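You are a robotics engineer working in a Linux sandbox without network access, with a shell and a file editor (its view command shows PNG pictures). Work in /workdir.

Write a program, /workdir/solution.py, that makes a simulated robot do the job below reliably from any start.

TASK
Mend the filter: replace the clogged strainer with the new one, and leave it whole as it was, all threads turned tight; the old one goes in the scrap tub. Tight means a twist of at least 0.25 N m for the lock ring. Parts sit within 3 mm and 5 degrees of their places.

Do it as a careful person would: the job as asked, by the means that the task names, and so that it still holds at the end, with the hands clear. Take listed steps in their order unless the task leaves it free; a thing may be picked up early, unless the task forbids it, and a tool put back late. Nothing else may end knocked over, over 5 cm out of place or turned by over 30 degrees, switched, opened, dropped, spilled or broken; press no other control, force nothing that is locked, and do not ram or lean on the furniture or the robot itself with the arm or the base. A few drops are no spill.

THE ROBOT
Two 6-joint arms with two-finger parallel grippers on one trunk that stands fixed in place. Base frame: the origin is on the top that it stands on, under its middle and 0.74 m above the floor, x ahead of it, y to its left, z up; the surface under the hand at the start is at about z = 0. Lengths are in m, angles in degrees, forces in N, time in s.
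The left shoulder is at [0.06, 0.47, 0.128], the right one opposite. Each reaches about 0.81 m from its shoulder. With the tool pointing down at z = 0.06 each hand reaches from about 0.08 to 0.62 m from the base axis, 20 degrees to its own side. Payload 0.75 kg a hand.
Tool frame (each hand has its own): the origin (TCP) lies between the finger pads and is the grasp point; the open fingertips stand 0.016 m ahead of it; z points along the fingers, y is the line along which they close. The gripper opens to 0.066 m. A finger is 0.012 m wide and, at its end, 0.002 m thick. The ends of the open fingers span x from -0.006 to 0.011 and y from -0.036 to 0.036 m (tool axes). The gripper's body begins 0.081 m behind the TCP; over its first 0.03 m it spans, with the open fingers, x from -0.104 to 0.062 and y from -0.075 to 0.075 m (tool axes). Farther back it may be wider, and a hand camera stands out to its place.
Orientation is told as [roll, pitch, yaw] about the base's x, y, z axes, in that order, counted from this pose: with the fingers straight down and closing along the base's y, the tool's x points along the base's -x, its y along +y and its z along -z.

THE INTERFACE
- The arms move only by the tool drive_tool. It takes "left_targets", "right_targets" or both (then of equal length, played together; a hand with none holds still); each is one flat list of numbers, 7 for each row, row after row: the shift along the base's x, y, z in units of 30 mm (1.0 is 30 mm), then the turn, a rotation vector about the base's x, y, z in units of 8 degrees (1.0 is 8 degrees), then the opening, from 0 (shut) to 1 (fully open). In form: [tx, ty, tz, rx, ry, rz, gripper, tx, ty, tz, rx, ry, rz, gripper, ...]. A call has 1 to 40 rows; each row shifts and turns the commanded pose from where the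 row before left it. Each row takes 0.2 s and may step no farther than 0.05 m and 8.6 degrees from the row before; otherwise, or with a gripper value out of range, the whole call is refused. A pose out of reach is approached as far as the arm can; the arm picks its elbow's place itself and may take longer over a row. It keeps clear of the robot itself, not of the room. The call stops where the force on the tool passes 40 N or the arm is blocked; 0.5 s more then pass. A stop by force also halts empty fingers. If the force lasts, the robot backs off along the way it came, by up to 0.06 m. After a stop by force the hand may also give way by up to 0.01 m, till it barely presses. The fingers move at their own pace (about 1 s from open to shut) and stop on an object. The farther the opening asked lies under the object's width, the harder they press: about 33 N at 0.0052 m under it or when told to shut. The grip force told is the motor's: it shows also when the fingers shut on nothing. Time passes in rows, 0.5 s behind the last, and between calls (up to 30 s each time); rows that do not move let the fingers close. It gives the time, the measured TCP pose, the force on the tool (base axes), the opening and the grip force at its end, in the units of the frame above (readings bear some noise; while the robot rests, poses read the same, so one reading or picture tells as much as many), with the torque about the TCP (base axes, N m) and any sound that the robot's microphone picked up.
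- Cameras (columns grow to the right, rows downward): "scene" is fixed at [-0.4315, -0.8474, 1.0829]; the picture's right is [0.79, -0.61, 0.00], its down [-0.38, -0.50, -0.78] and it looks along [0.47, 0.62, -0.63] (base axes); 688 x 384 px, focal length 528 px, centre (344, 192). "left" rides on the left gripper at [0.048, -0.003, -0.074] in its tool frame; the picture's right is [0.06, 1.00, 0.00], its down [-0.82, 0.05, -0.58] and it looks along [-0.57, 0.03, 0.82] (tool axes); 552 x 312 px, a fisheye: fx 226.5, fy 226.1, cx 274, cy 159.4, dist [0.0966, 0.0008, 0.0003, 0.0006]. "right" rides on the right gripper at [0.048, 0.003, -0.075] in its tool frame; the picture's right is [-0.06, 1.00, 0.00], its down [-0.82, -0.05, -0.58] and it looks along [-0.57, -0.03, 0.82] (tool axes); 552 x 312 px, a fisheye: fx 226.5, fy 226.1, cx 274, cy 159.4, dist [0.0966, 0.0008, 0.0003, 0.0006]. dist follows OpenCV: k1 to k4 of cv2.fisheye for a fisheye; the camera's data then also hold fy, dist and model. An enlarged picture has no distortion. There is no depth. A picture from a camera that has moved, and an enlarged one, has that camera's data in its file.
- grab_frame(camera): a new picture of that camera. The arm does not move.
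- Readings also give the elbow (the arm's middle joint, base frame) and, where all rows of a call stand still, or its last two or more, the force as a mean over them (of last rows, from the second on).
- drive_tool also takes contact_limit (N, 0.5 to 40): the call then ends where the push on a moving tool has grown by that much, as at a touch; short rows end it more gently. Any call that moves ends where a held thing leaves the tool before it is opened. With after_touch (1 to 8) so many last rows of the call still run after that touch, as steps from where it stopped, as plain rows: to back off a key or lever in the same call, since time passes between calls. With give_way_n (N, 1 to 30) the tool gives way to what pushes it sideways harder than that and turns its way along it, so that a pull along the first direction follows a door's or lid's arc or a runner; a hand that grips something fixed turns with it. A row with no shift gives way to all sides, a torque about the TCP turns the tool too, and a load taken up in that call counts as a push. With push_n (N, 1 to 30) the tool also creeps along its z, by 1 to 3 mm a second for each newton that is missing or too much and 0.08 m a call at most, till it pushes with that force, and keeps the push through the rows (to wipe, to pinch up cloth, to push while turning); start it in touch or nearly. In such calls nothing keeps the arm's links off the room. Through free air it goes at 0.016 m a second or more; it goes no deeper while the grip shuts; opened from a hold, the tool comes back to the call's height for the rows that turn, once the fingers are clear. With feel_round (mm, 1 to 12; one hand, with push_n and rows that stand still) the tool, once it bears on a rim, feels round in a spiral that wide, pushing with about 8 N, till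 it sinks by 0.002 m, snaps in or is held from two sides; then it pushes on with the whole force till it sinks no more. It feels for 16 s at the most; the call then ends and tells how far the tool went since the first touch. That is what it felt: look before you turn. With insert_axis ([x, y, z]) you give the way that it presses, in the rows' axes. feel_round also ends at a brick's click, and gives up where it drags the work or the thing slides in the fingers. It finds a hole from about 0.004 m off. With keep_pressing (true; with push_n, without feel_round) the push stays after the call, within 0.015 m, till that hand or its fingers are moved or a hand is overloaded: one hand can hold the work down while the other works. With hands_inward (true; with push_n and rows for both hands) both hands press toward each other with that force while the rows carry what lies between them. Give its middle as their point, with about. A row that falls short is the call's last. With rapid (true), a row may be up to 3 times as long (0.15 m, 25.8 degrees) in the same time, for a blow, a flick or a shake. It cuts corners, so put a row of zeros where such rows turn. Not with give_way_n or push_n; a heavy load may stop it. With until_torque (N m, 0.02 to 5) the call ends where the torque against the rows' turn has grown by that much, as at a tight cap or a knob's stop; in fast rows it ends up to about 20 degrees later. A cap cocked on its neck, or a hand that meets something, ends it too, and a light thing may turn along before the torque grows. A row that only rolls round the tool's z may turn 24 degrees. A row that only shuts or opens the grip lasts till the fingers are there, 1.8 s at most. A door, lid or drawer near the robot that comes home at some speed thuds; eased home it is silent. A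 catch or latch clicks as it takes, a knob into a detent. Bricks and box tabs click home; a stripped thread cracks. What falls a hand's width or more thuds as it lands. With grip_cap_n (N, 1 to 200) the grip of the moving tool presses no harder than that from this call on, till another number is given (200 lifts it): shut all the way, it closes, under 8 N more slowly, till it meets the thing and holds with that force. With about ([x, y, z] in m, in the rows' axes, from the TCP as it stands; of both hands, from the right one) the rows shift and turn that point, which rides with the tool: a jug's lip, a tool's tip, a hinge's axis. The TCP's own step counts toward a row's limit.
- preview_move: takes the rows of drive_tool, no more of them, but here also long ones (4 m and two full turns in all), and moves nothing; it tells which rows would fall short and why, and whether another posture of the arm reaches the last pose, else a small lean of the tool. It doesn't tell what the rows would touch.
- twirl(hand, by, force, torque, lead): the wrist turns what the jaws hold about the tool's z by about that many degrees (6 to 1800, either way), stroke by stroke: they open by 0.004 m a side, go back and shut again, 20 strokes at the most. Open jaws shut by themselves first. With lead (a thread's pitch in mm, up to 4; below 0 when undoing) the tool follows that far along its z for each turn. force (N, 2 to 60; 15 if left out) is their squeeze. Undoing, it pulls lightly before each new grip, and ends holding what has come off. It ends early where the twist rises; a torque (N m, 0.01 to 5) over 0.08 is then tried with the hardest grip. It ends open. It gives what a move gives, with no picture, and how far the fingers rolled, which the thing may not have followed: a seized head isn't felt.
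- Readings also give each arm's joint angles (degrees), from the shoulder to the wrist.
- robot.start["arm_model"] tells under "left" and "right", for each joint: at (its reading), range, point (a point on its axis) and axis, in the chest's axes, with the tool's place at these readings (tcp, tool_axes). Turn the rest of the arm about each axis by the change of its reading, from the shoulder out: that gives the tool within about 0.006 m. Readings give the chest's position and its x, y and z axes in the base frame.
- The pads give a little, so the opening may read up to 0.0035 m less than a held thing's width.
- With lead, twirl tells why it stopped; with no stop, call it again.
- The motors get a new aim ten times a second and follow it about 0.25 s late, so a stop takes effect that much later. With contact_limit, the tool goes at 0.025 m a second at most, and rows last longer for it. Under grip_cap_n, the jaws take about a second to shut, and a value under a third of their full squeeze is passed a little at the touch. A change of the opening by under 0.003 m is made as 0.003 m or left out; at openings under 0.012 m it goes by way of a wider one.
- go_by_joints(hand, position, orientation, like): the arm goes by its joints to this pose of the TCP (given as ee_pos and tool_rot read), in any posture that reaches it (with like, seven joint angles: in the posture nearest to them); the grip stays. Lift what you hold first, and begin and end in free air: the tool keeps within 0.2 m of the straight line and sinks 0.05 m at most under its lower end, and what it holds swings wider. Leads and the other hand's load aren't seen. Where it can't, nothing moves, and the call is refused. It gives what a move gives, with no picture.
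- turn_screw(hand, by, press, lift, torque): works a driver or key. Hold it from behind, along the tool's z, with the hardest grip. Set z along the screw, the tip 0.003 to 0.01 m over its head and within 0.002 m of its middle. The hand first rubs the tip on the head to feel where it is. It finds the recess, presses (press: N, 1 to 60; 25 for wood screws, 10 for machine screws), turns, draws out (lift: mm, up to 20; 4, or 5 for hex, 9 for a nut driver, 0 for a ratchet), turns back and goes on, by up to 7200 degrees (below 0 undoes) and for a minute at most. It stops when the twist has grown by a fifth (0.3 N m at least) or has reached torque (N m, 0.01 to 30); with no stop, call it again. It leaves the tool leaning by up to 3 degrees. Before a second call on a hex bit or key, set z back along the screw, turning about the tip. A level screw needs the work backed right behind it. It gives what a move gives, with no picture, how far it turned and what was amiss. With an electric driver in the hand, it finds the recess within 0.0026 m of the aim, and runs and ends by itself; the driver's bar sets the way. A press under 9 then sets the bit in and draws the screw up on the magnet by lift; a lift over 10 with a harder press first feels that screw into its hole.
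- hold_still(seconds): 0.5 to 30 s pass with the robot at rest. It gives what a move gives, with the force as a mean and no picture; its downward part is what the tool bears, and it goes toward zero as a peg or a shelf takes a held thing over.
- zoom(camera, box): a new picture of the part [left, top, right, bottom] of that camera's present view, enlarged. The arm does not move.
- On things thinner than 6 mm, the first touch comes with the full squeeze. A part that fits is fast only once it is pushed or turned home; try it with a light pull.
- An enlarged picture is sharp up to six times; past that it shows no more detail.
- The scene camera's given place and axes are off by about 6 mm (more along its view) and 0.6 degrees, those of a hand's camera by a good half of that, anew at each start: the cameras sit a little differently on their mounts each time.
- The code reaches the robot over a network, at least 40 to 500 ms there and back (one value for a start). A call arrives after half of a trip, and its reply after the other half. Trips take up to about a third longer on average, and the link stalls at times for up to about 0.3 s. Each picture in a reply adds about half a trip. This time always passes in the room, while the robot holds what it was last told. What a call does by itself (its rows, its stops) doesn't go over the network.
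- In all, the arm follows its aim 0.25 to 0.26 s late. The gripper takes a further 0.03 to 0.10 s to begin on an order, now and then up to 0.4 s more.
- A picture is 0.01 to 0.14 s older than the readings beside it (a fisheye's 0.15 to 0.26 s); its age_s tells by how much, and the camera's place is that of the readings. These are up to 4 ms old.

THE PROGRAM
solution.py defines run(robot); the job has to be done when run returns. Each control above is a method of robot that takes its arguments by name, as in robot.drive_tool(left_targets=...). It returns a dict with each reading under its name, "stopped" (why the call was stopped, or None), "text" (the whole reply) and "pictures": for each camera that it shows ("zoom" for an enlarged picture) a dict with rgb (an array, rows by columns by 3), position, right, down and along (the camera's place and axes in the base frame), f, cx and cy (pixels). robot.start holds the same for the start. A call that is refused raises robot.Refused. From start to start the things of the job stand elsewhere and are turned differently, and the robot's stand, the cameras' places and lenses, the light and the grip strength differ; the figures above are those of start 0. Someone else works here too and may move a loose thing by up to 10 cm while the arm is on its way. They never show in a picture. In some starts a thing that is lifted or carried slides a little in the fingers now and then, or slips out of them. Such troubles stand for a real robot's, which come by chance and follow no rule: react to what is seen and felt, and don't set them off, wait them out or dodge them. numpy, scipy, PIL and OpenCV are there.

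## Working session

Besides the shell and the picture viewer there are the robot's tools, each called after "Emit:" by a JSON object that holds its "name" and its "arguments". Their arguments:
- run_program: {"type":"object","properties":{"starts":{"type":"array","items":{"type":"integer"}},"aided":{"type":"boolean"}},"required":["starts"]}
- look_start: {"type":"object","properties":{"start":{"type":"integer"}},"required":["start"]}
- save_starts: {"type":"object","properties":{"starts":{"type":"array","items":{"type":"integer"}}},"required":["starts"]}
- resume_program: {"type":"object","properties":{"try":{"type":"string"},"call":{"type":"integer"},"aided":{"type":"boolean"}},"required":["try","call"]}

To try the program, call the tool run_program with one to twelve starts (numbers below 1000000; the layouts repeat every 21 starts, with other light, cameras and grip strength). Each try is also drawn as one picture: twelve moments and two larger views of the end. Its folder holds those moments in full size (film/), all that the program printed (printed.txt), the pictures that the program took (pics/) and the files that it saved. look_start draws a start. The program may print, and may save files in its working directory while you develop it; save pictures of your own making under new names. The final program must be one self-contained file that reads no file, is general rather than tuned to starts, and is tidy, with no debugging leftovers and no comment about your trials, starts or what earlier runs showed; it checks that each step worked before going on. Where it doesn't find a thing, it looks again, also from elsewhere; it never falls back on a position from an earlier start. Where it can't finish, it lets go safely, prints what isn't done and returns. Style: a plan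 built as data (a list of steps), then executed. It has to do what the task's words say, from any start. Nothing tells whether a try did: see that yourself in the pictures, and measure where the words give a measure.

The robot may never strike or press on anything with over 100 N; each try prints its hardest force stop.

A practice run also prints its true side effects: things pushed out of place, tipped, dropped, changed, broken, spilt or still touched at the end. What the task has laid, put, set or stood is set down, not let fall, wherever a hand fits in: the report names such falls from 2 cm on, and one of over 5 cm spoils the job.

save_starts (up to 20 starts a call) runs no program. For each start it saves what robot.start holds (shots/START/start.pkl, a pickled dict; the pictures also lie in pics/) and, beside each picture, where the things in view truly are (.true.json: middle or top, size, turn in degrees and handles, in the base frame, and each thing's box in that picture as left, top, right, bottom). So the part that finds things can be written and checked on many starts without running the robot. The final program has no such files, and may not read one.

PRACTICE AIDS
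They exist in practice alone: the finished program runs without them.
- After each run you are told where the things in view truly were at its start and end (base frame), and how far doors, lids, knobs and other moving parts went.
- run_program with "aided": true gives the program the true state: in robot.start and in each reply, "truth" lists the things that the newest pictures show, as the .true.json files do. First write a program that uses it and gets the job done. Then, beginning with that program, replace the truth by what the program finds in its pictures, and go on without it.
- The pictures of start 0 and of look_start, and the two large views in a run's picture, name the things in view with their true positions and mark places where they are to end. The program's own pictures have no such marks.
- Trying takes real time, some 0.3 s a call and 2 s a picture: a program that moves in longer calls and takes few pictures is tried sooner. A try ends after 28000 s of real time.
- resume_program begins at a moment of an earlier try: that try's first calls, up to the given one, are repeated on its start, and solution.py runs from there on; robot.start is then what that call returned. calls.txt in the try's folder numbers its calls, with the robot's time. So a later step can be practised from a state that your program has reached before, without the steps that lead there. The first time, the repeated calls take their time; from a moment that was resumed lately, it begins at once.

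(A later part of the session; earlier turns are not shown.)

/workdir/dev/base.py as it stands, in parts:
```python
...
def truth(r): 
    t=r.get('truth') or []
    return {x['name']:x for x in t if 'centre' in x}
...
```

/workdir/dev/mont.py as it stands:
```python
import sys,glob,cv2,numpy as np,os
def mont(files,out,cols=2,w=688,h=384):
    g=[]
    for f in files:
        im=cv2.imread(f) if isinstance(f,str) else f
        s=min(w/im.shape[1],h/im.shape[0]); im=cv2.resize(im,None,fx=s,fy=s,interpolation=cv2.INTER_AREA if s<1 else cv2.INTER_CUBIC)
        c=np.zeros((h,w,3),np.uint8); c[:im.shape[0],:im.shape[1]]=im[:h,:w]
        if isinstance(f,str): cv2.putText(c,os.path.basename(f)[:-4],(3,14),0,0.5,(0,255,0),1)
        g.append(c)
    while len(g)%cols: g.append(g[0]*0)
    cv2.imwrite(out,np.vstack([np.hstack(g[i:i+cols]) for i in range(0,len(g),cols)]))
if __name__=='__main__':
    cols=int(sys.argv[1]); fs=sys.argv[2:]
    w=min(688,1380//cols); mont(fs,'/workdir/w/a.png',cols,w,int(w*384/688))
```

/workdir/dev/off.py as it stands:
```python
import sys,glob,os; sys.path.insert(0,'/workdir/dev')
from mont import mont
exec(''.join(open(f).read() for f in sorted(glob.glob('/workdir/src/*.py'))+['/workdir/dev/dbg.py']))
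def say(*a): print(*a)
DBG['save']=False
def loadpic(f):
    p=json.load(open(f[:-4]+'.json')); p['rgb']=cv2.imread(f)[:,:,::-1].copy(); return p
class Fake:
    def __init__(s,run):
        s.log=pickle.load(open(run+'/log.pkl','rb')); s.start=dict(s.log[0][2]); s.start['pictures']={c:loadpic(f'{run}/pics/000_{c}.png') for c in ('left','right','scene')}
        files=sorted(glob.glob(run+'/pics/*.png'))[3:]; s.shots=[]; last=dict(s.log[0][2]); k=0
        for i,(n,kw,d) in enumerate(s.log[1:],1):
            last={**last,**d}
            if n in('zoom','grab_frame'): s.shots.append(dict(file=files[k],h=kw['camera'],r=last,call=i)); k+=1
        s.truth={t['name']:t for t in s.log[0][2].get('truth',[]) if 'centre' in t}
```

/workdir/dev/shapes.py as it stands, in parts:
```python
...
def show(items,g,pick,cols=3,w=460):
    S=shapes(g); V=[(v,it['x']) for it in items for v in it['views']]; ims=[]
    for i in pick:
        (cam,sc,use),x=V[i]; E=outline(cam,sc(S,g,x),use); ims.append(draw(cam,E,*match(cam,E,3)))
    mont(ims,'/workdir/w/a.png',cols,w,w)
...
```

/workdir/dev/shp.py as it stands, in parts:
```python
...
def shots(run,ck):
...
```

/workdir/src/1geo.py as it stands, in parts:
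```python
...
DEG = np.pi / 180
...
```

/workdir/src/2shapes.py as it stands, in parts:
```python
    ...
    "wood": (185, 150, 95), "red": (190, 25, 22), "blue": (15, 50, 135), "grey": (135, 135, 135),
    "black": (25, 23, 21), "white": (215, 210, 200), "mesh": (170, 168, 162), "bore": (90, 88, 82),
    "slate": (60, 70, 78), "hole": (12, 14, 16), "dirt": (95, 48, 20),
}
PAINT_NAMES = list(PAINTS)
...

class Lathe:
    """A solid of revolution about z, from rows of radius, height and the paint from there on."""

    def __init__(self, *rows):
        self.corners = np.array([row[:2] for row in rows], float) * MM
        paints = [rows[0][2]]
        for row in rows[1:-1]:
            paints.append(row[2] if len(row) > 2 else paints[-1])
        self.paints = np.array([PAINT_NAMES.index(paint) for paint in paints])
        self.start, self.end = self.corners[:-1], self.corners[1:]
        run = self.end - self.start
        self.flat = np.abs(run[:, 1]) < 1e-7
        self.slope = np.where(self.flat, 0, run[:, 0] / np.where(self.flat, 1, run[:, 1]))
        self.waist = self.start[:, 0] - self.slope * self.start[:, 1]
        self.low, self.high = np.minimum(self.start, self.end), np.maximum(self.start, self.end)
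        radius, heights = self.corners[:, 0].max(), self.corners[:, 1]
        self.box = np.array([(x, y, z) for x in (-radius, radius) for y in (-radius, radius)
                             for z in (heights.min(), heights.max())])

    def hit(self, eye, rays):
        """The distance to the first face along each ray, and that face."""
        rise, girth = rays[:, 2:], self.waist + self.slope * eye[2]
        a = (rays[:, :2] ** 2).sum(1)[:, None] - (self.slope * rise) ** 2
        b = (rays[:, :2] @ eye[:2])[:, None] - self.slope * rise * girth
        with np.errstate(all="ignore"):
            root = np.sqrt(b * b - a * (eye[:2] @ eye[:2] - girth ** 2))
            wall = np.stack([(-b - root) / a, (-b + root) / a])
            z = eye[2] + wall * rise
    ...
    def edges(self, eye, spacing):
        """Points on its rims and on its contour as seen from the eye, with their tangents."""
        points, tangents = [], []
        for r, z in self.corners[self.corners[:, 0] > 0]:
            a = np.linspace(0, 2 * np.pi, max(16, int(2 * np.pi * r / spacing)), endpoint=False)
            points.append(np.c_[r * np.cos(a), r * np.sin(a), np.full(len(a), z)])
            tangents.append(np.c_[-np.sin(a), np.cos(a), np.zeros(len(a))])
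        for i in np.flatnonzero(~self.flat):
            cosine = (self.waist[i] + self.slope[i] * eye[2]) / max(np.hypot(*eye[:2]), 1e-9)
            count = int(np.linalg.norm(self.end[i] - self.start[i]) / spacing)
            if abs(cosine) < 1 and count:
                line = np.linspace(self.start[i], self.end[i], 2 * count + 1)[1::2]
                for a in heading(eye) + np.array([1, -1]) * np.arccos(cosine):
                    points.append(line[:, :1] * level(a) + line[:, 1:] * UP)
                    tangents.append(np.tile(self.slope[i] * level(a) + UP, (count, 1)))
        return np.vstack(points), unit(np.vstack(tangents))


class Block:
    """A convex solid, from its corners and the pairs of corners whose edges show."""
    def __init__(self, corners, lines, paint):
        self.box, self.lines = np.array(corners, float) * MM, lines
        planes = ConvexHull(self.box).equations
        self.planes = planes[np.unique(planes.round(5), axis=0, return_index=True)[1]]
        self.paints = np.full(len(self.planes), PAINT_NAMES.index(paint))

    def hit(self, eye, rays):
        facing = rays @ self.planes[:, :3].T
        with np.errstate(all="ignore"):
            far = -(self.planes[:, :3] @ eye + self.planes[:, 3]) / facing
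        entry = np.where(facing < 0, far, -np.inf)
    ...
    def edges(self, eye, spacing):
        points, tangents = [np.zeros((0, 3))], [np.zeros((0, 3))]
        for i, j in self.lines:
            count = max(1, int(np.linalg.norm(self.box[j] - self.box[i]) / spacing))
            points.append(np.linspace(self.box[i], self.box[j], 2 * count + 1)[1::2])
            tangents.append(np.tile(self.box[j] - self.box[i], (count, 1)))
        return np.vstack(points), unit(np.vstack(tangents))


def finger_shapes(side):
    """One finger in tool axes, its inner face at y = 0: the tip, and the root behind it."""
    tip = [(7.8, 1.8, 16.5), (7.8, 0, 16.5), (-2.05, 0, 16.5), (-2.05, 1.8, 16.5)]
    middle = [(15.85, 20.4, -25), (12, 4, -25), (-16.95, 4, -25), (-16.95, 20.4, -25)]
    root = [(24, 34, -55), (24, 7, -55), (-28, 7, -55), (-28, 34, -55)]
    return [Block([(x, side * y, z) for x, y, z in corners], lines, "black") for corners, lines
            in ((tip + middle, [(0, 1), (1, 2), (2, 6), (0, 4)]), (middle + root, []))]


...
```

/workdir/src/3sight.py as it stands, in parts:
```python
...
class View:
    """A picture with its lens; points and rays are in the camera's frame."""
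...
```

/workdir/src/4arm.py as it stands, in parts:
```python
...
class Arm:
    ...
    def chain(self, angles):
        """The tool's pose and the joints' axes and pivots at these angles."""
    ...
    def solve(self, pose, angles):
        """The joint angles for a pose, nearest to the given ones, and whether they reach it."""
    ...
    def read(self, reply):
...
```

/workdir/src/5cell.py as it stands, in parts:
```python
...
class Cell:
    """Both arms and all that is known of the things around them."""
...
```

View /workdir/w/b.png

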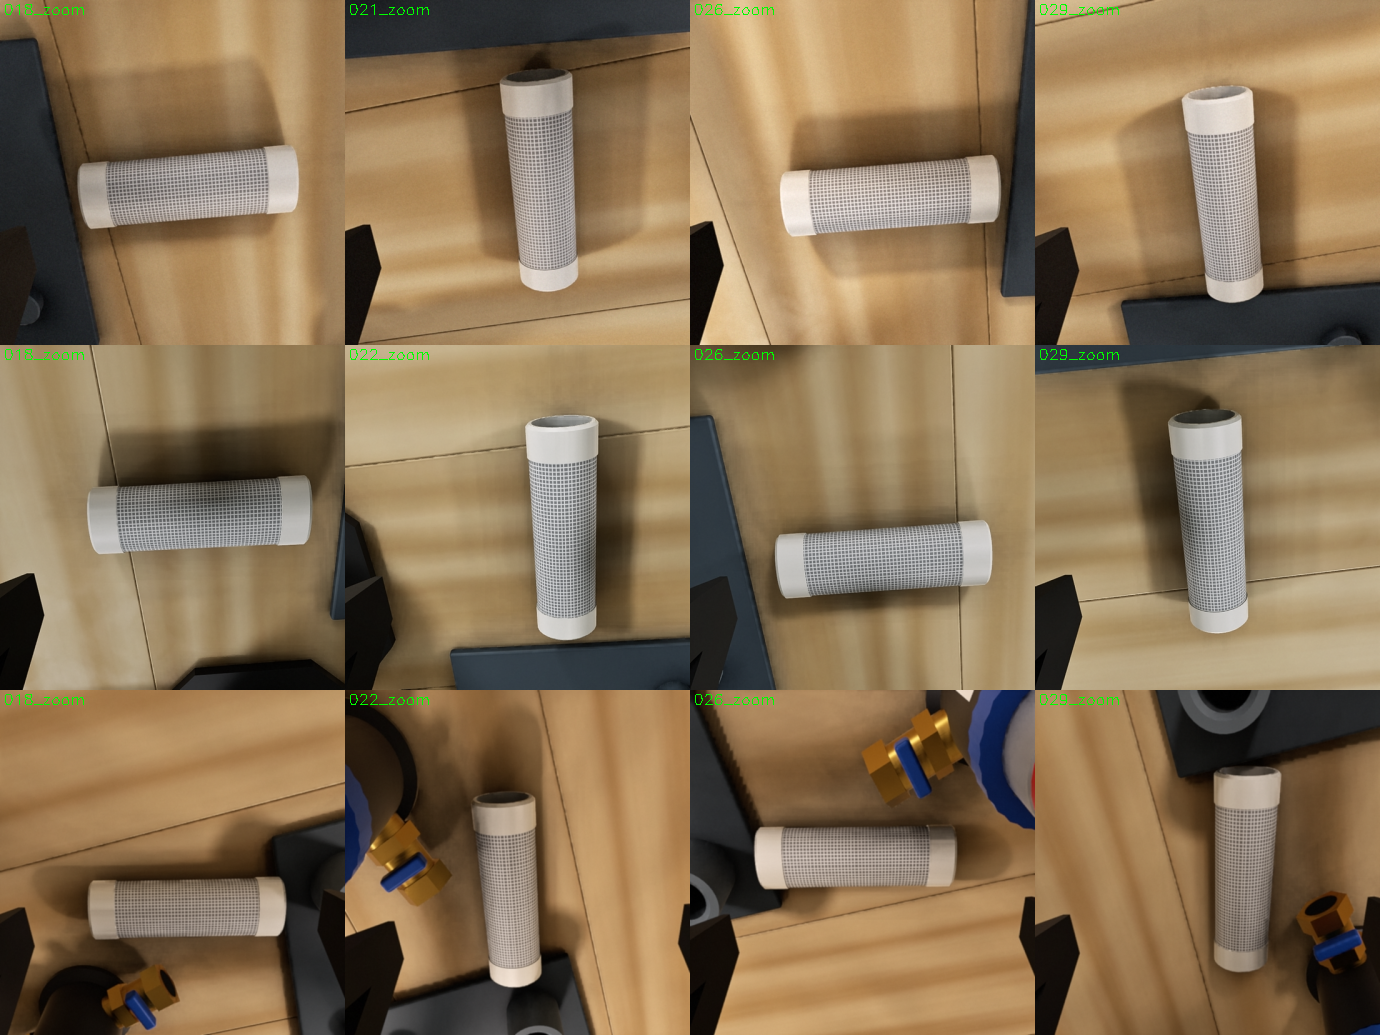

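View /workdir/w/c.png

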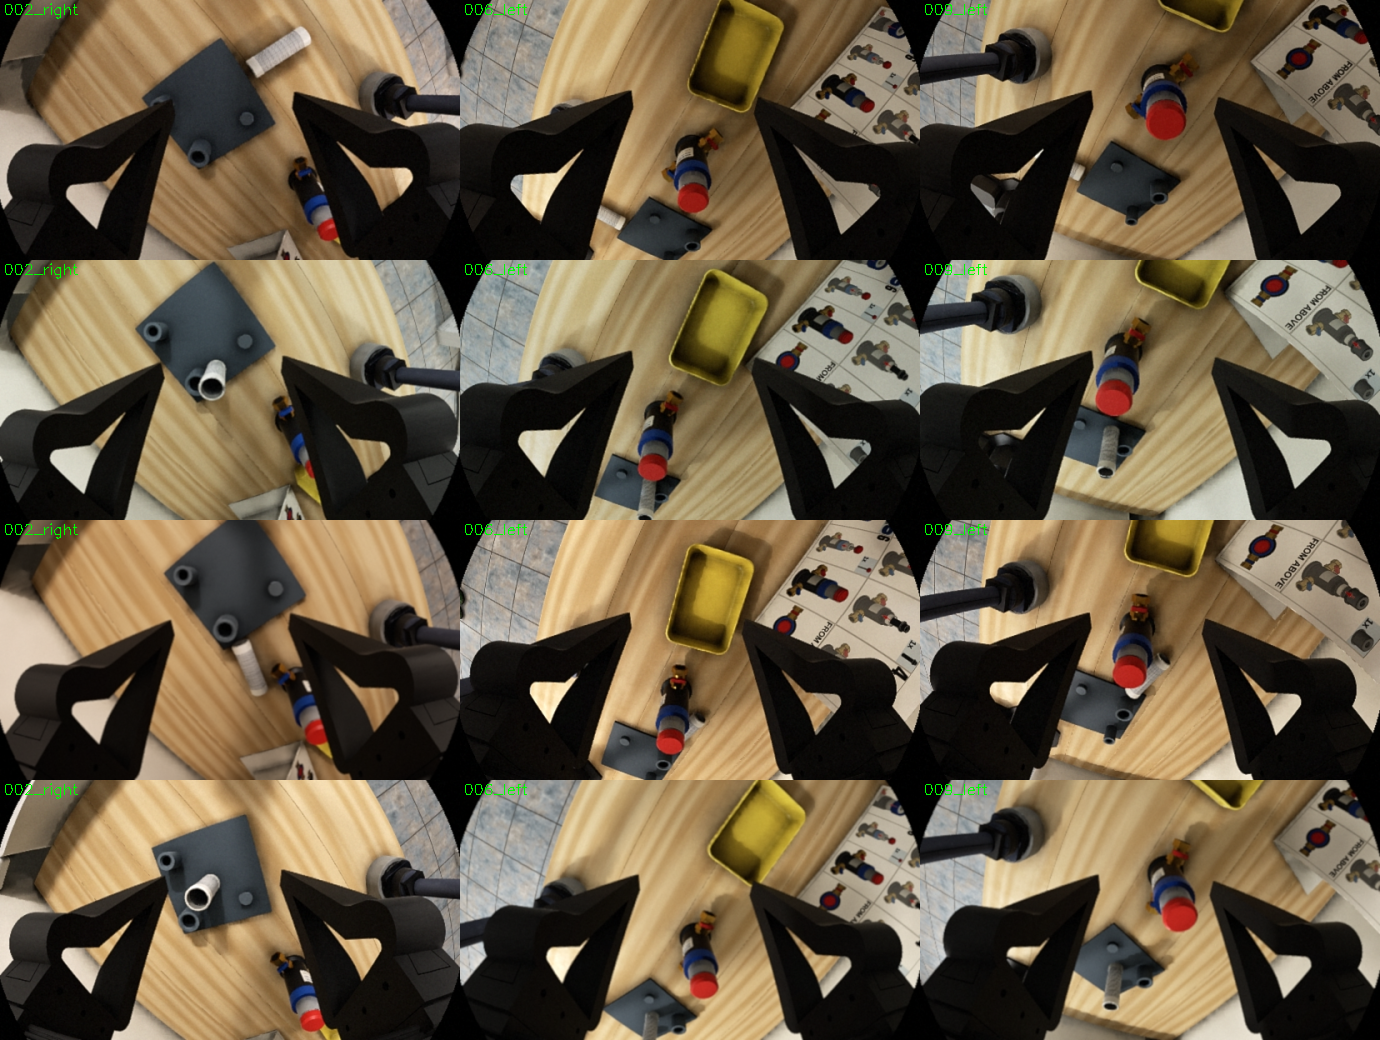

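```bash
cd /workdir && python3 - <<'E'
import sys,glob,cv2,json; sys.path.insert(0,'dev')
from off import *
ims=[]
for s in (1,12,18,36,64):
    F=Fake(f'runs/018_start{s}'); t=F.truth['strainer']; print(s,{k:v for k,v in t.items()})
    fs=sorted(glob.glob(f'runs/018_start{s}/pics/*zoom.png'))[2:6]
    for f in fs[1::2]:
        im=cv2.imread(f); h=cv2.cvtColor(cv2.GaussianBlur(im,(0,0),2),cv2.COLOR_BGR2HSV)
        m=((h[...,1]<0.6*np.median(h[...,1]))&(h[...,2]>90)).astype(np.uint8); n,l,st,c=cv2.connectedComponentsWithStats(m); k=1+st[1:,4].argmax(); x,y,w,hh=st[k,:4]
        cx=int(np.flatnonzero(l[y+25]==k).mean())
        ims.append(cv2.resize(im[max(0,y-25):max(0,y-25)+110,cx-85:cx+85],None,fx=4,fy=4,interpolation=cv2.INTER_CUBIC))
mont(ims[:8],'w/b.png',2,600,380)
E
```

```text
1 {'name': 'strainer', 'centre': [0.141, -0.206, 0.018], 'size': [0.037, 0.037, 0.12], 'yaw': 85.0, 'tilt': 90, 'foot_top_z': [-0.005, 0.041]}
12 {'name': 'strainer', 'centre': [0.032, -0.245, 0.019], 'size': [0.037, 0.037, 0.12], 'yaw': -93.0, 'tilt': 90, 'foot_top_z': [-0.006, 0.043]}
18 {'name': 'strainer', 'centre': [0.31, -0.084, 0.018], 'size': [0.037, 0.037, 0.12], 'yaw': 167.0, 'tilt': 90, 'foot_top_z': [-0.005, 0.041]}
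36 {'name': 'strainer', 'centre': [0.122, -0.258, 0.019], 'size': [0.037, 0.037, 0.12], 'yaw': 99.0, 'tilt': 90, 'foot_top_z': [0.0, 0.037]}
64 {'name': 'strainer', 'centre': [0.141, -0.206, 0.018], 'size': [0.037, 0.037, 0.12], 'yaw': 85.0, 'tilt': 90, 'foot_top_z': [-0.005, 0.041]}
```

View /workdir/w/b.png

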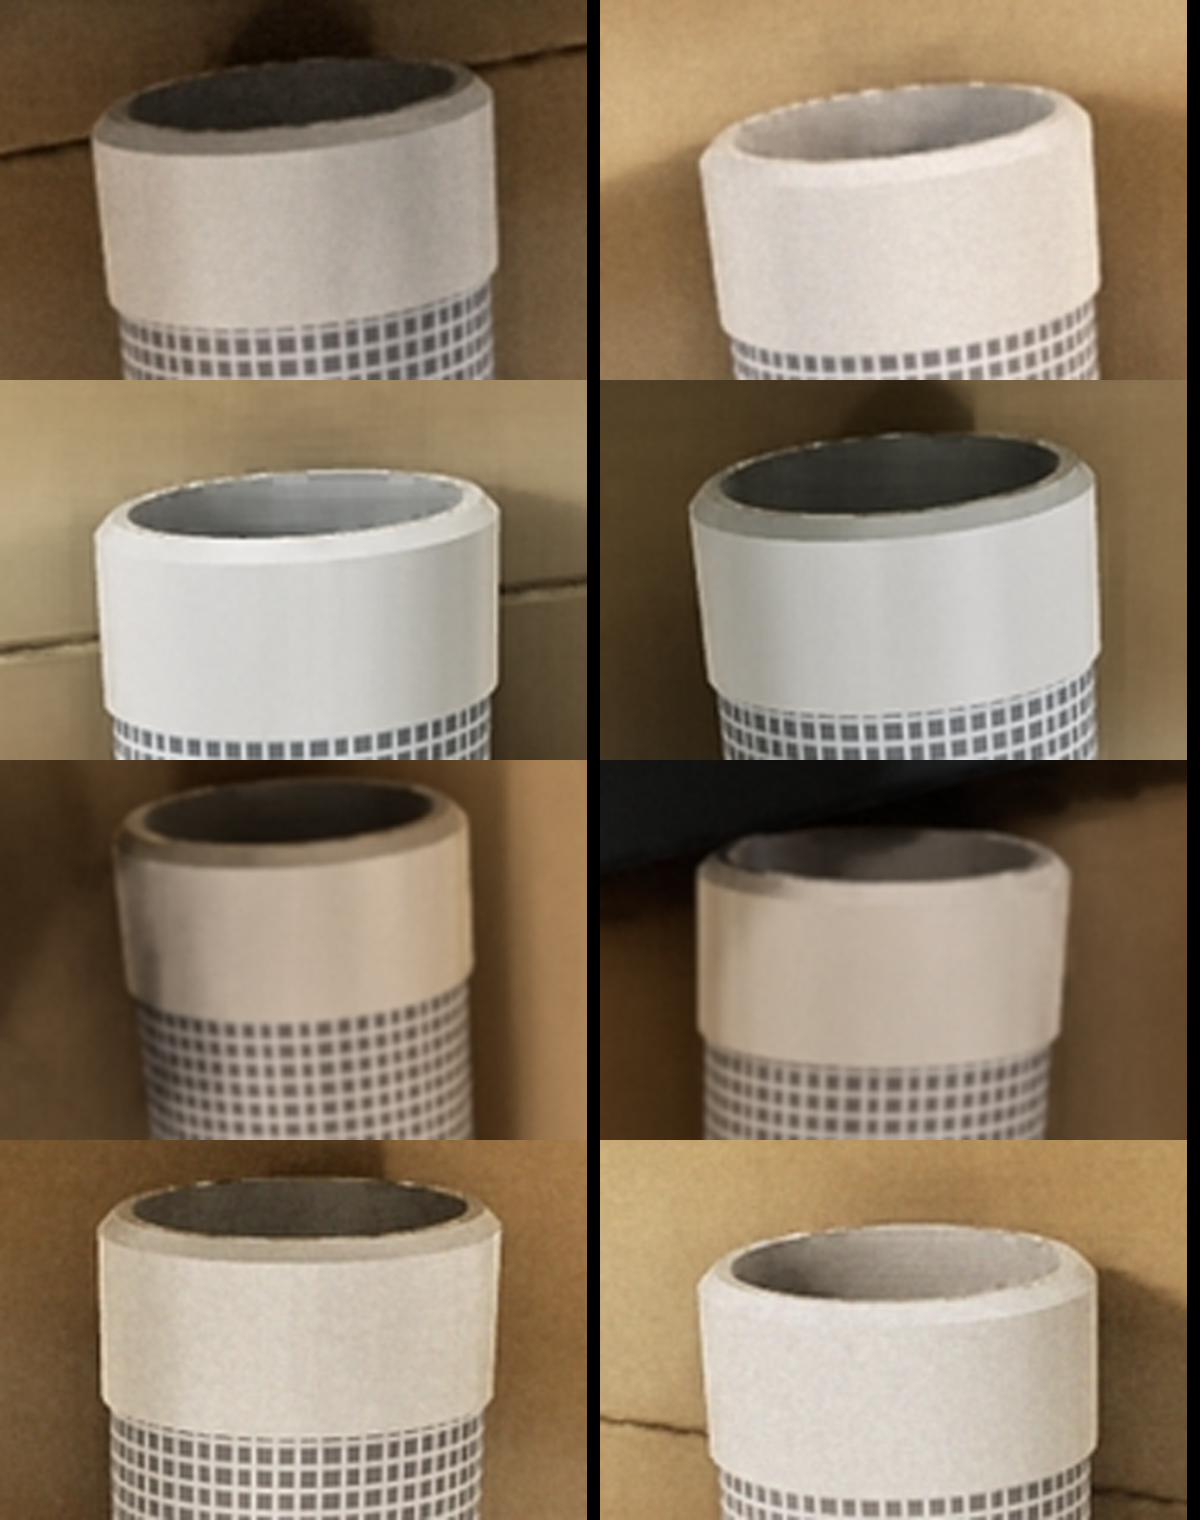

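```bash
cd /workdir
python3 - <<'E'
import sys,glob,cv2,json; sys.path.insert(0,'dev')
from off import *
F=Fake('runs/018_start1'); C=Cell(F)
for A in (C.left,C.right):
    T,ax,pv=A.chain(np.zeros(6)); print(T,ax,pv,A.limits/DEG,sep='\n')
print(F.start['arm_model']['left'].keys()); print(F.truth)
print(F.log[1][2]['text'])
E
```

```text
[[ 1.      0.0008 -0.0007  0.1196]
 [-0.0008  1.      0.0001  0.4701]
 [ 0.0007 -0.0001  1.      0.9276]
 [ 0.      0.      0.      1.    ]]
[[ 0.      0.     -1.    ]
 [-0.      1.      0.    ]
 [-0.      1.      0.    ]
 [-0.0001 -0.     -1.    ]
 [ 0.0001  1.     -0.    ]
 [-0.     -0.0001 -1.    ]]
[[0.0601 0.4701 0.0799]
 [0.0601 0.4701 0.1279]
 [0.1197 0.4701 0.4279]
 [0.1197 0.4701 0.6279]
 [0.1196 0.4701 0.7279]
 [0.1196 0.4702 0.8326]]
[[-175.  175.]
 [-104.   70.]
 [   2.  178.]
 [-175.  175.]
 [-105.  126.]
 [-175.  175.]]
[[ 1.     -0.0007 -0.0007  0.1197]
 [ 0.0007  1.      0.     -0.4699]
 [ 0.0007 -0.      1.      0.9277]
 [ 0.      0.      0.      1.    ]]
[[ 0.      0.      1.    ]
 [-0.      1.      0.    ]
 [-0.      1.     -0.    ]
 [ 0.0002  0.      1.    ]
 [ 0.0001  1.     -0.    ]
 [ 0.0002  0.0001  1.    ]]
[[ 0.0601 -0.4699  0.0799]
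 [ 0.0601 -0.4699  0.1279]
 [ 0.1196 -0.4699  0.4279]
 [ 0.1196 -0.4699  0.6279]
 [ 0.1197 -0.4699  0.728 ]
 [ 0.1197 -0.4699  0.8327]]
[[-175.  175.]
 [-104.   70.]
 [   2.  178.]
 [-175.  175.]
 [-105.  126.]
 [-175.  175.]]
dict_keys(['at', 'range', 'point', 'axis', 'slides', 'tcp', 'tool_axes'])
{'filter canister': {'name': 'filter canister', 'centre': [0.254, 0.066, 0.058], 'size': [0.144, 0.072, 0.116], 'yaw': -108.0, 'tilt': 0, 'foot_top_z': [0.0, 0.116]}, 'strainer': {'name': 'strainer', 'centre': [0.141, -0.206, 0.018], 'size': [0.037, 0.037, 0.12], 'yaw': 85.0, 'tilt': 90, 'foot_top_z': [-0.005, 0.041]}, 'filter lid': {'name': 'filter lid', 'centre': [0.254, 0.066, 0.136], 'size': [0.05, 0.05, 0.039], 'yaw': -108.0, 'tilt': 0, 'foot_top_z': [0.116, 0.155]}, 'lock ring': {'name': 'lock ring', 'centre': [0.254, 0.066, 0.112], 'size': [0.06, 0.06, 0.021], 'yaw': -108.0, 'tilt': 0, 'foot_top_z': [0.102, 0.123]}, 'red magnet': {'name': 'red magnet', 'centre': [0.254, 0.066, 0.111], 'size': [0.043, 0.043, 0.122], 'yaw': -108.0, 'tilt': 0, 'foot_top_z': [0.05, 0.172]}, 'service board': {'name': 'service board', 'centre': [0.315, -0.204, 0.027], 'size': [0.2, 0.2, 0.054], 'yaw': -96.0, 'tilt': 0, 'foot_top_z': [0.0, 0.054]}, 'scrap tub': {'name': 'scrap tub', 'centre': [0.221, 0.273, 0.025], 'size': [0.18, 0.12, 0.05], 'yaw': -81.0, 'tilt': 0, 'foot_top_z': [0.0, 0.05]}, 'leaflet': {'name': 'leaflet', 'centre': [0.514, 0.375, 0.133], 'size': [0.42, 0.193, 0.265], 'yaw': -103.0, 'tilt': 0, 'foot_top_z': [0.0, 0.265]}}
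time_s: 2.9
left_ee_pos: [0.29, 0.3016, 0.3358]
left_tool_rot: [0.5, 0.8, -0.1]
left_force: [0.5, 0.3, -0.5]
left_ft_torque: [0.05, -0.04, 0.05]
left_opening: 0.0659
left_finger_force: 0.1
left_joint angles: [36.2, -10.1, 0.0, 80.3, 0.1, 110.8, 36.0]
left_elbow: [0.0651, 0.4659, 0.4339]
right_ee_pos: [0.2402, -0.2193, 0.2868]
right_tool_rot: [-0.5, 15.1, 54.7]
right_force: [2.4, 4.7, 2.0]
right_ft_torque: [-0.01, -0.05, -0.04]
right_opening: 0.0659
right_finger_force: 0.1
right_joint angles: [54.7, 1.2, 0.0, 78.7, -0.6, 115.3, -0.4]
right_elbow: [0.098, -0.4161, 0.4269]
right joints allow a turn about the tool's z of: [170.0, -170.0]
chest position: [0.0001, 0.0001, 0.1279]
chest axes: [[1.0, 0.0, 0.0], [0.0, 1.0, 0.0], [0.0, 0.0, 1.0]]
```

```bash
cd /workdir && python3 - <<'E'
import sys,glob,cv2,json; sys.path.insert(0,'dev')
from mont import mont
mont(['shots/0/pics/000_scene.png' if glob.glob('shots/0/pics/000_scene.png') else glob.glob('shots/0/pics/*scene.png')[0], glob.glob('shots/12/pics/*scene.png')[0],'runs/018_start16/pics/007_zoom.png','runs/018_start16/pics/003_zoom.png'],'w/b.png',2,688,480)
E
```

```text
(no output)
```

View /workdir/w/b.png

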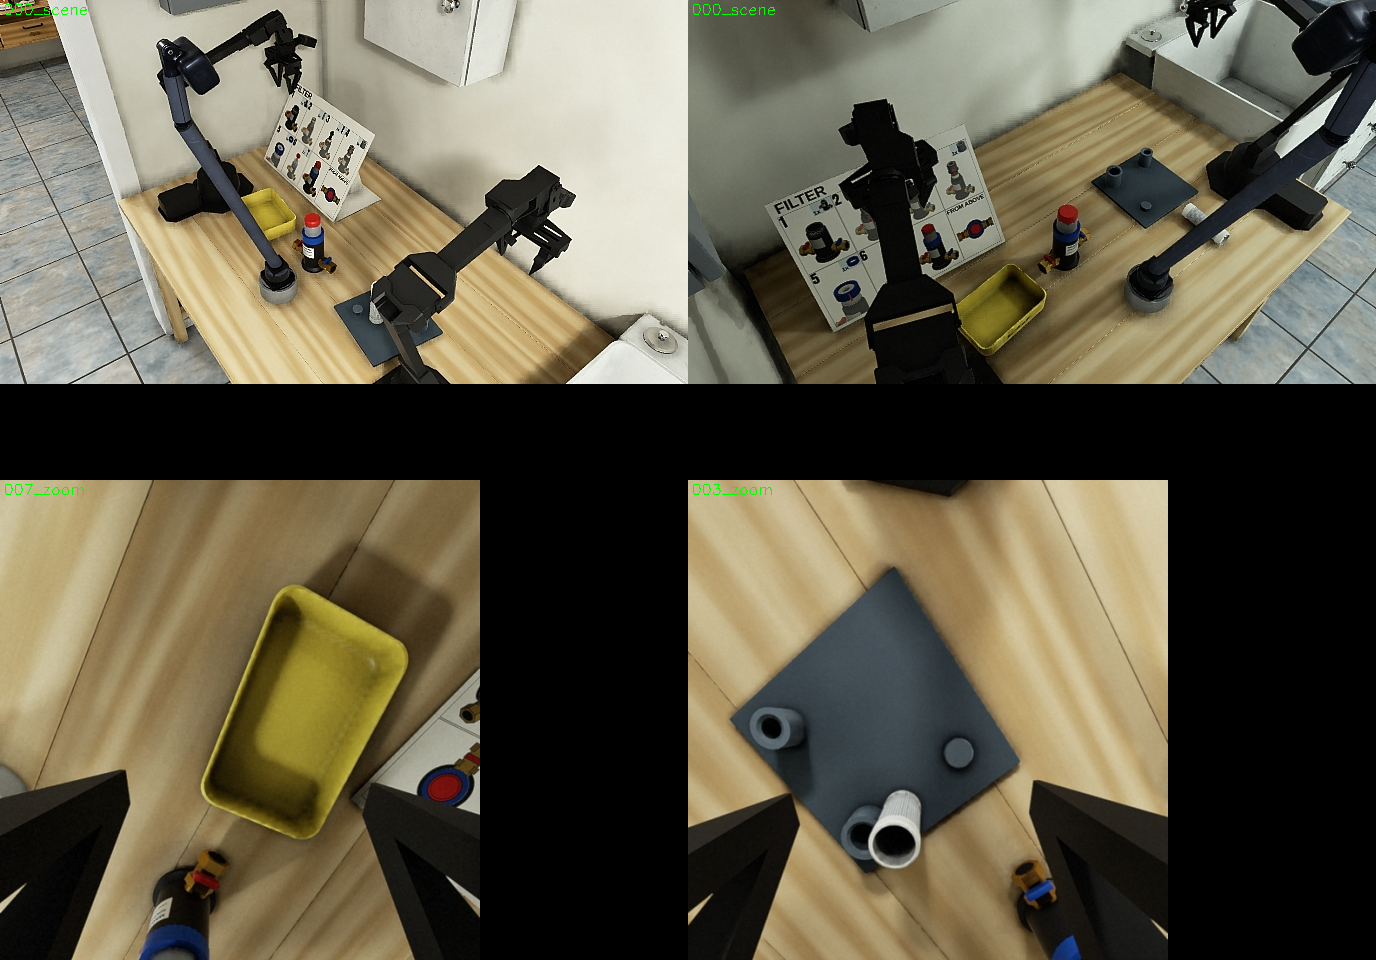

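```bash
cd /workdir && cat > w/col.py <<'E'
import sys,glob,cv2,json; sys.path.insert(0,'dev')
from off import *
P={"wood": (185, 150, 95), "red": (190, 25, 22), "blue": (15, 50, 135), "black": (25, 23, 21), "white": (185, 180, 172),
    "slate": (55, 66, 76), "dirt": (95, 48, 20), "yellow":(175,150,25)}
PC=np.array(list(P.values()),float)
def hue(rgb):
    l=np.log(rgb+12.0); return np.stack([l[...,0]-l[...,1],0.6*(l[...,2]-l[...,1]),0.2*l.mean(-1)],-1)
ims=[]
for s,k in ((1,0),(1,2),(2,0),(3,2),(9,0),(10,2),(12,0),(14,2),(16,0),(18,0),(18,2),(23,4),(36,0),(64,5),(64,2)):
    F=Fake(f'runs/018_start{s}'); v=View(loadpic(F.shots[k]['file'])); im=v.image
    top=im[:130,170:380].reshape(-1,3); w=top[(top[:,0]>1.1*top[:,2])&(top.sum(1)>150)&(top[:,2]>0.4*top[:,1])]; med=np.median(w,0); print(s,k,med)
    n=im*PC[0]/med
    lab=((hue(n)[:,:,None]-hue(PC))**2).sum(-1).argmin(-1)
    ims+= [np.ascontiguousarray(PC[lab].astype(np.uint8)[...,::-1])]
mont(ims,'w/b.png',3,460,260)
E
python3 w/col.py
```

```text
1 0 [172.8763 138.2434  94.368 ]
1 2 [150.7418 118.639   76.3917]
2 0 [188.8527 160.4355 116.7475]
3 2 [176.831  140.8944  89.0532]
9 0 [192.3201 152.4049  92.8025]
10 2 [145.0006 113.5822  72.4196]
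12 0 [146.7913 122.5551  83.9115]
14 2 [137.0804 107.1989  63.2552]
16 0 [195.548  174.5856 125.3704]
18 0 [194.0407 151.3414  99.1339]
18 2 [161.025  125.0878  80.5528]
23 4 [175.4648 146.2565  99.6433]
36 0 [207.9732 174.8791 118.9377]
64 5 [148.1972 129.8659  92.7759]
64 2 [154.3229 114.6105  72.5892]
```

View /workdir/w/b.png

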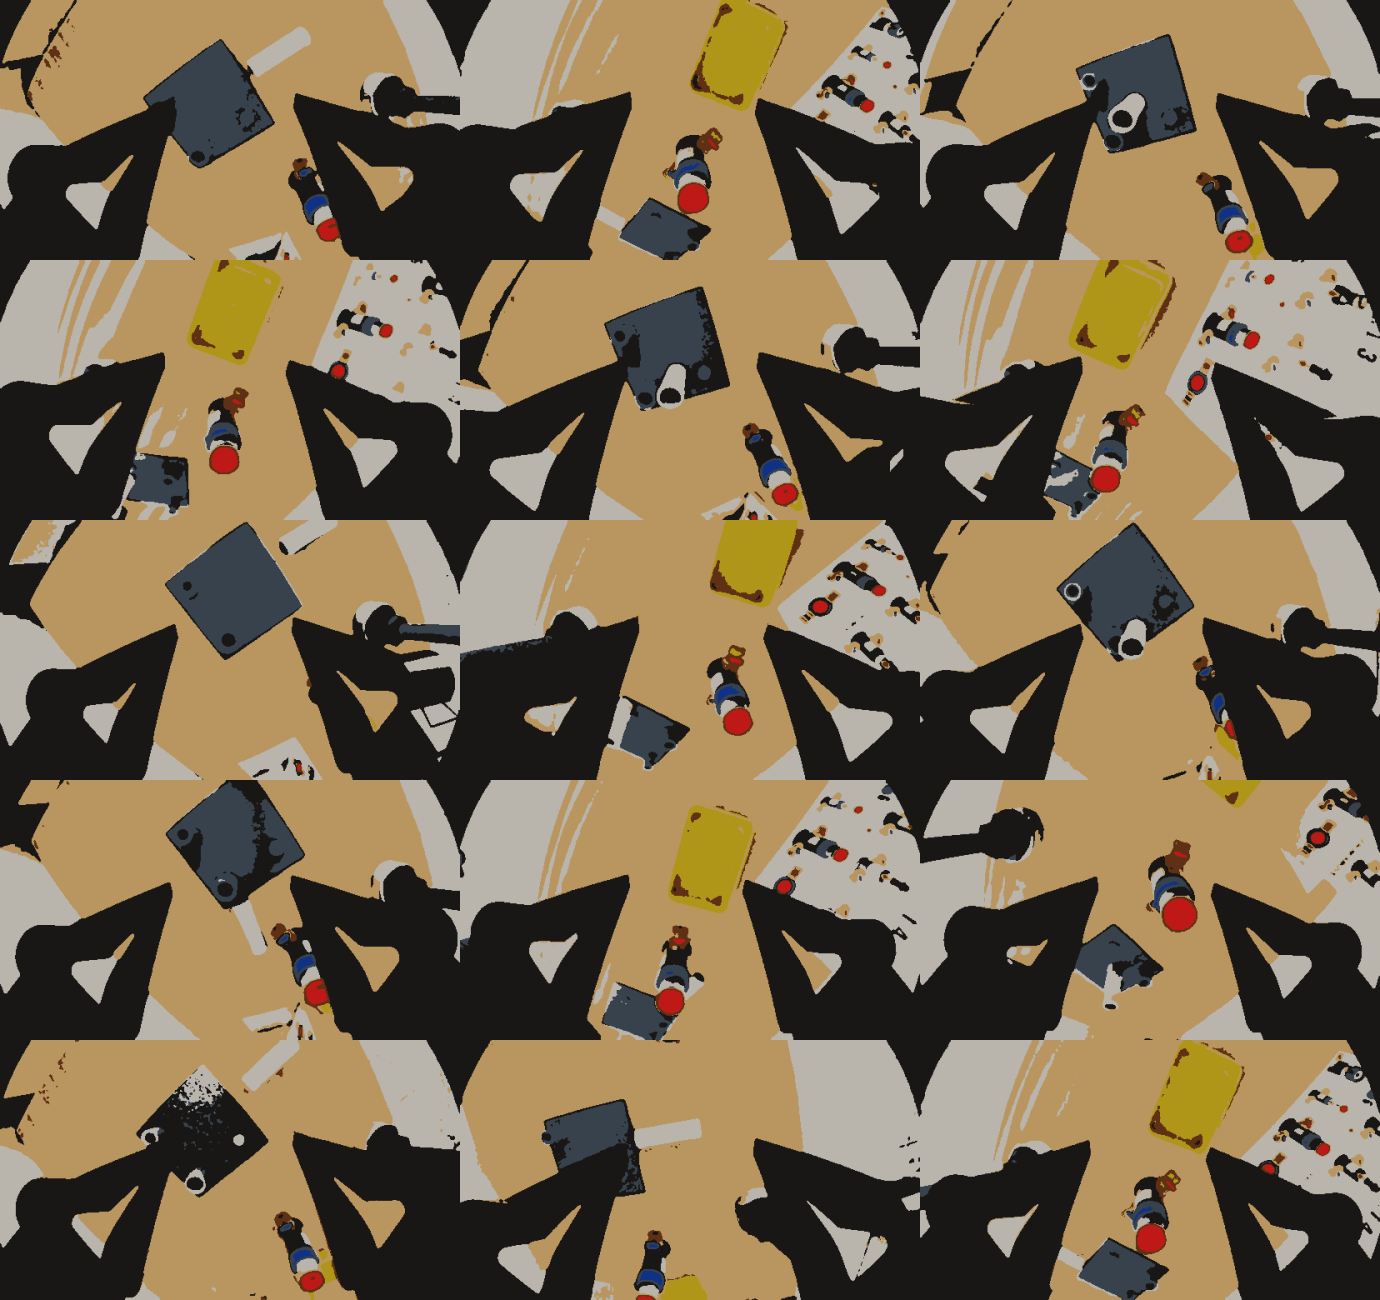

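```bash
cd /workdir && mkdir -p old && cp -r src old/src_ctx2 && cat > src/1geo.py <<'E'
"""Replace the strainer of a magnetic filter with two arms and their hand cameras.

Poses are 4 x 4 matrices in the base frame, in metres and radians; outlines of parts are in mm.
"""
from collections import namedtuple
from itertools import combinations, product

import cv2
import numpy as np
from scipy.spatial import ConvexHull
from scipy.spatial.transform import Rotation

MM = 0.001
DEG = np.pi / 180
UP = np.array([0.0, 0.0, 1.0])
TOOL_DOWN = np.diag([-1.0, 1.0, -1.0, 1.0])


class Trouble(Exception):
    """A step did not work."""


# ------------------------------------------------------------------------------------ geometry

def frame(place=(0, 0, 0), turn=(0, 0, 0)):
    """The pose at a place, turned by a rotation vector."""
    pose = np.eye(4)
    pose[:3, :3] = cv2.Rodrigues(np.array(turn, float))[0]
    pose[:3, 3] = place
    return pose


def inverse(pose):
    back = np.eye(4)
    back[:3, :3] = pose[:3, :3].T
    back[:3, 3] = -pose[:3, :3].T @ pose[:3, 3]
    return back


def carry(pose, points):
    return np.asarray(points, float) @ pose[:3, :3].T + pose[:3, 3]


def gap(start, end):
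    """The shift and the rotation vector, in base axes, that lead from one pose to another."""
    turn = Rotation.from_matrix(end[:3, :3] @ start[:3, :3].T).as_rotvec()
    return np.r_[end[:3, 3] - start[:3, 3], turn]


def moved(pose, shift=(0, 0, 0), turn=(0, 0, 0), about=None):
    """The pose turned about a point (its own origin by default) and shifted, in base axes."""
    about = pose[:3, 3] if about is None else np.asarray(about)
    return frame(about + shift, turn) @ frame(-about) @ pose


def length(vector):
    return np.linalg.norm(vector, axis=-1)


def unit(vector):
    return vector / (length(vector)[..., None] + 1e-12)


def swing(start, end):
    """The smallest rotation vector that turns one direction into another."""
    normal = np.cross(start, end)
    return unit(normal) * np.arctan2(length(normal), np.dot(start, end))


def heading(vector):
    return np.arctan2(vector[1], vector[0])


def wrapped(angle):
    return (angle + np.pi) % (2 * np.pi) - np.pi


def level(angle):
    return np.array([np.cos(angle), np.sin(angle), 0.0])


def tool_pose(place, facing, lean=0.0):
    """Fingers down, the camera looking towards `facing`, the fingertips leaning that way."""
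    return frame(place, UP * facing) @ frame(turn=(0, -lean, 0)) @ TOOL_DOWN


def doubt(*sizes):
    """The spread of a pose: along its x, y and z in mm, then about them in degrees."""
    return np.pad(sizes, (0, 6 - len(sizes))) * np.repeat([MM, DEG], 3)


class Belief:
    """A joint Gaussian estimate of named groups of unknowns, each kept in units of its spread."""

    def __init__(self):
        self.mean, self.cov = np.zeros(0), np.zeros((0, 0))
        self.slots, self.spread = {}, {}

    def reset(self, name, spread):
        if name not in self.slots:
            self.slots[name] = np.arange(len(spread)) + len(self.mean)
            self.mean = np.pad(self.mean, (0, len(spread)))
            self.cov = np.pad(self.cov, (0, len(spread)))
        self.spread[name] = np.array(spread, float)
        self.fade(name, 0.0)

    def fade(self, name, keep):
        """Keep only a share of what is known about a group."""
        slots = self.slots[name]
        self.mean[slots] *= keep
        self.cov[slots] *= keep
        self.cov[:, slots] *= keep
        self.cov[slots, slots] += 1 - keep ** 2

    def loosen(self, name, spread):
        """Allow that a group has changed by about this much."""
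        free = self.spread[name] > 0
        slots = self.slots[name][free]
        self.cov[slots, slots] += (spread[free] / self.spread[name][free]) ** 2

    def value(self, name, mean=None):
        return (self.mean if mean is None else mean)[self.slots[name]] * self.spread[name]

    def offset(self, name, mean=None):
        value = self.value(name, mean)
        return frame(value[:3], value[3:])

    def free(self, names):
        return np.concatenate([self.slots[n][self.spread[n] > 0] for n in dict.fromkeys(names)])

    def condition(self, slots, mean, cov):
        """Take over a new estimate of some unknowns and pass it on to the others."""
        old = self.cov[np.ix_(slots, slots)]
        gain = np.linalg.solve(old, self.cov[slots]).T
        self.mean = self.mean + gain @ (mean - self.mean[slots])
        self.cov = self.cov - gain @ (old - cov) @ gain.T
        self.cov = (self.cov + self.cov.T) / 2
E
python3 - <<'E'
s=open('/workdir/src/2shapes.py').read()
s=s.replace('''    "black": (25, 23, 21), "white": (215, 210, 200), "mesh": (170, 168, 162), "bore": (90, 88, 82),
    "slate": (60, 70, 78), "hole": (12, 14, 16), "dirt": (95, 48, 20),''','''    "black": (25, 23, 21), "white": (215, 210, 200), "mesh": (170, 168, 162), "bore": (80, 78, 74),
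    "slate": (55, 66, 76), "hole": (12, 14, 16), "dirt": (95, 48, 20), "yellow": (175, 150, 25),''')
s=s.replace('''                             for z in (heights.min(), heights.max())])
''','''                             for z in (heights.min(), heights.max())])
        self.cloud = np.array([r * level(angle) + z * UP for start, end in zip(self.start, self.end)
                               for r, z in stepped(start, end)[1:] for angle in np.arange(8) * 45 * DEG])

    def distance(self, points):
        """How far each point lies outside it, its hollows counted as filled."""
        out = length(points[:, None, :2]) - self.high[:, 0]
        up = np.maximum(self.low[:, 1] - points[:, 2:], points[:, 2:] - self.high[:, 1])
        return (np.hypot(out.clip(0), up.clip(0)) + np.maximum(out, up).clip(None, 0)).min(1)
''')
s=s.replace('''        self.paints = np.full(len(self.planes), PAINT_NAMES.index(paint))
''','''        self.paints = np.full(len(self.planes), PAINT_NAMES.index(paint))
        self.cloud = np.vstack([self.box] + [stepped(*ends)[1:-1] for ends in combinations(self.box, 2)])

    def distance(self, points):
        return (points @ self.planes[:, :3].T + self.planes[:, 3]).max(1)
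''')
s=s.replace('''

class Lathe:''','''

def stepped(start, end, step=16 * MM):
    return np.linspace(start, end, int(length(end - start) / step) + 2)


class Lathe:''')
s=s.replace("np.linalg.norm(self.end[i] - self.start[i])","length(self.end[i] - self.start[i])").replace("np.linalg.norm(self.box[j] - self.box[i])","length(self.box[j] - self.box[i])")
s=s.replace('''

def finger_shapes''','''

def cuboid(x, y, z, paint="black", shown=""):
    """A block between two values along each axis; its edges along the named axes show."""
    lines = [(i, i + bit) for axis, bit in zip("xyz", (4, 2, 1)) if axis in shown
             for i in range(8) if not i & bit]
    return Block(list(product(x, y, z)), lines, paint)


def finger_shapes''')
s=s.replace("root = [(24, 34, -55), (24, 7, -55), (-28, 7, -55), (-28, 34, -55)]","root = [(24, 34, -55), (24, 7, -55), (-28, 7, -55), (-28, 34, -55)]")
s+='''HAND = [cuboid((-28, 28), (-75, 75), (-111, -81)), cuboid((-28, 28), (-50, 50), (-81, -55)),
        cuboid((40, 62), (-15, 15), (-95, -69)), cuboid((-107, -65), (-22, 22), (-125, -82)),
        cuboid((-28, 28), (-36, 36), (-230, -111))]
'''
open('/workdir/src/2shapes.py','w').write(s)
E
cat > src/2zparts.py <<'E'

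CANISTER = Lathe((36, 0, "black"), (36, 5.8), (28.8, 11), (28.8, 100.7), (24.9, 100.7), (24.9, 114),
                 (23.8, 116), (21.9, 116), (19.7, 114.2, "hole"), (19.7, 12), (0, 12))
RING = Lathe((26.5, 17, "blue"), (26.5, 0), (29.6, 0), (29.6, 21), (22.2, 21), (22.2, 17))
LID = Lathe((0, 0, "grey"), (25, 0), (25, 3), (21.8, 3), (21.8, 38), (20.8, 39))
KNOB = Lathe((20, 39, "red"), (21.3, 39), (21.3, 51.6), (17.9, 55.8), (0, 55.8))
ROD = Lathe((0, -66.2, "grey"), (3.6, -66.2), (6.5, -63.5), (6.5, 0))
SHEATH = Lathe((0, 0, "black"), (7.7, 0), (11.4, 4), (11.4, 83.8), (12.3, 83.8), (14.8, 87.7), (14.8, 92),
               (17.9, 92), (17.9, 93.8), (16.6, 95.1), (12.4, 95.1), (12.4, 110), (9.7, 110),
               (7.7, 108, "hole"), (7.7, 10), (0, 10))
NEW_STRAINER, OLD_STRAINER = (
    Lathe((15.4, 0, band), (16.9, 0), (18.5, 1.6), (18.5, 16), (17.8, 16, mesh), (17.8, 104, band),
          (18.5, 104), (18.5, 118.4), (16.9, 120), (15.4, 120, bore), (15.4, 0))
    for band, mesh, bore in (("white", "mesh", "bore"), ("dirt", "dirt", "hole")))
PLATE = cuboid((-100, 100), (-100, 100), (0, 8.5), "slate", "xy")
WIDE_SOCKET = Lathe((20.7, 9, "slate"), (20.7, 54), (15.5, 54), (12.6, 50.8, "hole"), (12.6, 9))
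NARROW_SOCKET = Lathe((16.45, 9, "slate"), (16.45, 54), (11.3, 54), (8.3, 50.8, "hole"), (8.3, 9))
STUB = Lathe((13.15, 9, "slate"), (13.15, 19), (0, 19))
TUB = [cuboid((-84, 84), (-54, 54), (0, 4), "yellow")]
TUB += [cuboid((-78, 78), (57 * side, 60 * side), (0, 50), "yellow", "x") for side in (1, -1)]
TUB += [cuboid((87 * side, 90 * side), (-48, 48), (0, 50), "yellow", "y") for side in (1, -1)]
VALVES = Lathe((72, 0, "wood"), (72, 55))
TRUNK = Lathe((45, 0, "black"), (45, 80), (20, 80), (20, 600))
E
python3 - <<'E'
import sys,glob,cv2,json; sys.path.insert(0,'/workdir/dev')
from mont import mont
im=cv2.imread('/workdir/runs/018_start16/pics/007_zoom.png')[90:400,170:450]
im2=cv2.imread('/workdir/runs/018_start18/pics/007_zoom.png')[90:400,170:450]
mont([im,im2],'/workdir/w/b.png',2,600,660)
E
```

```text
(no output)
```

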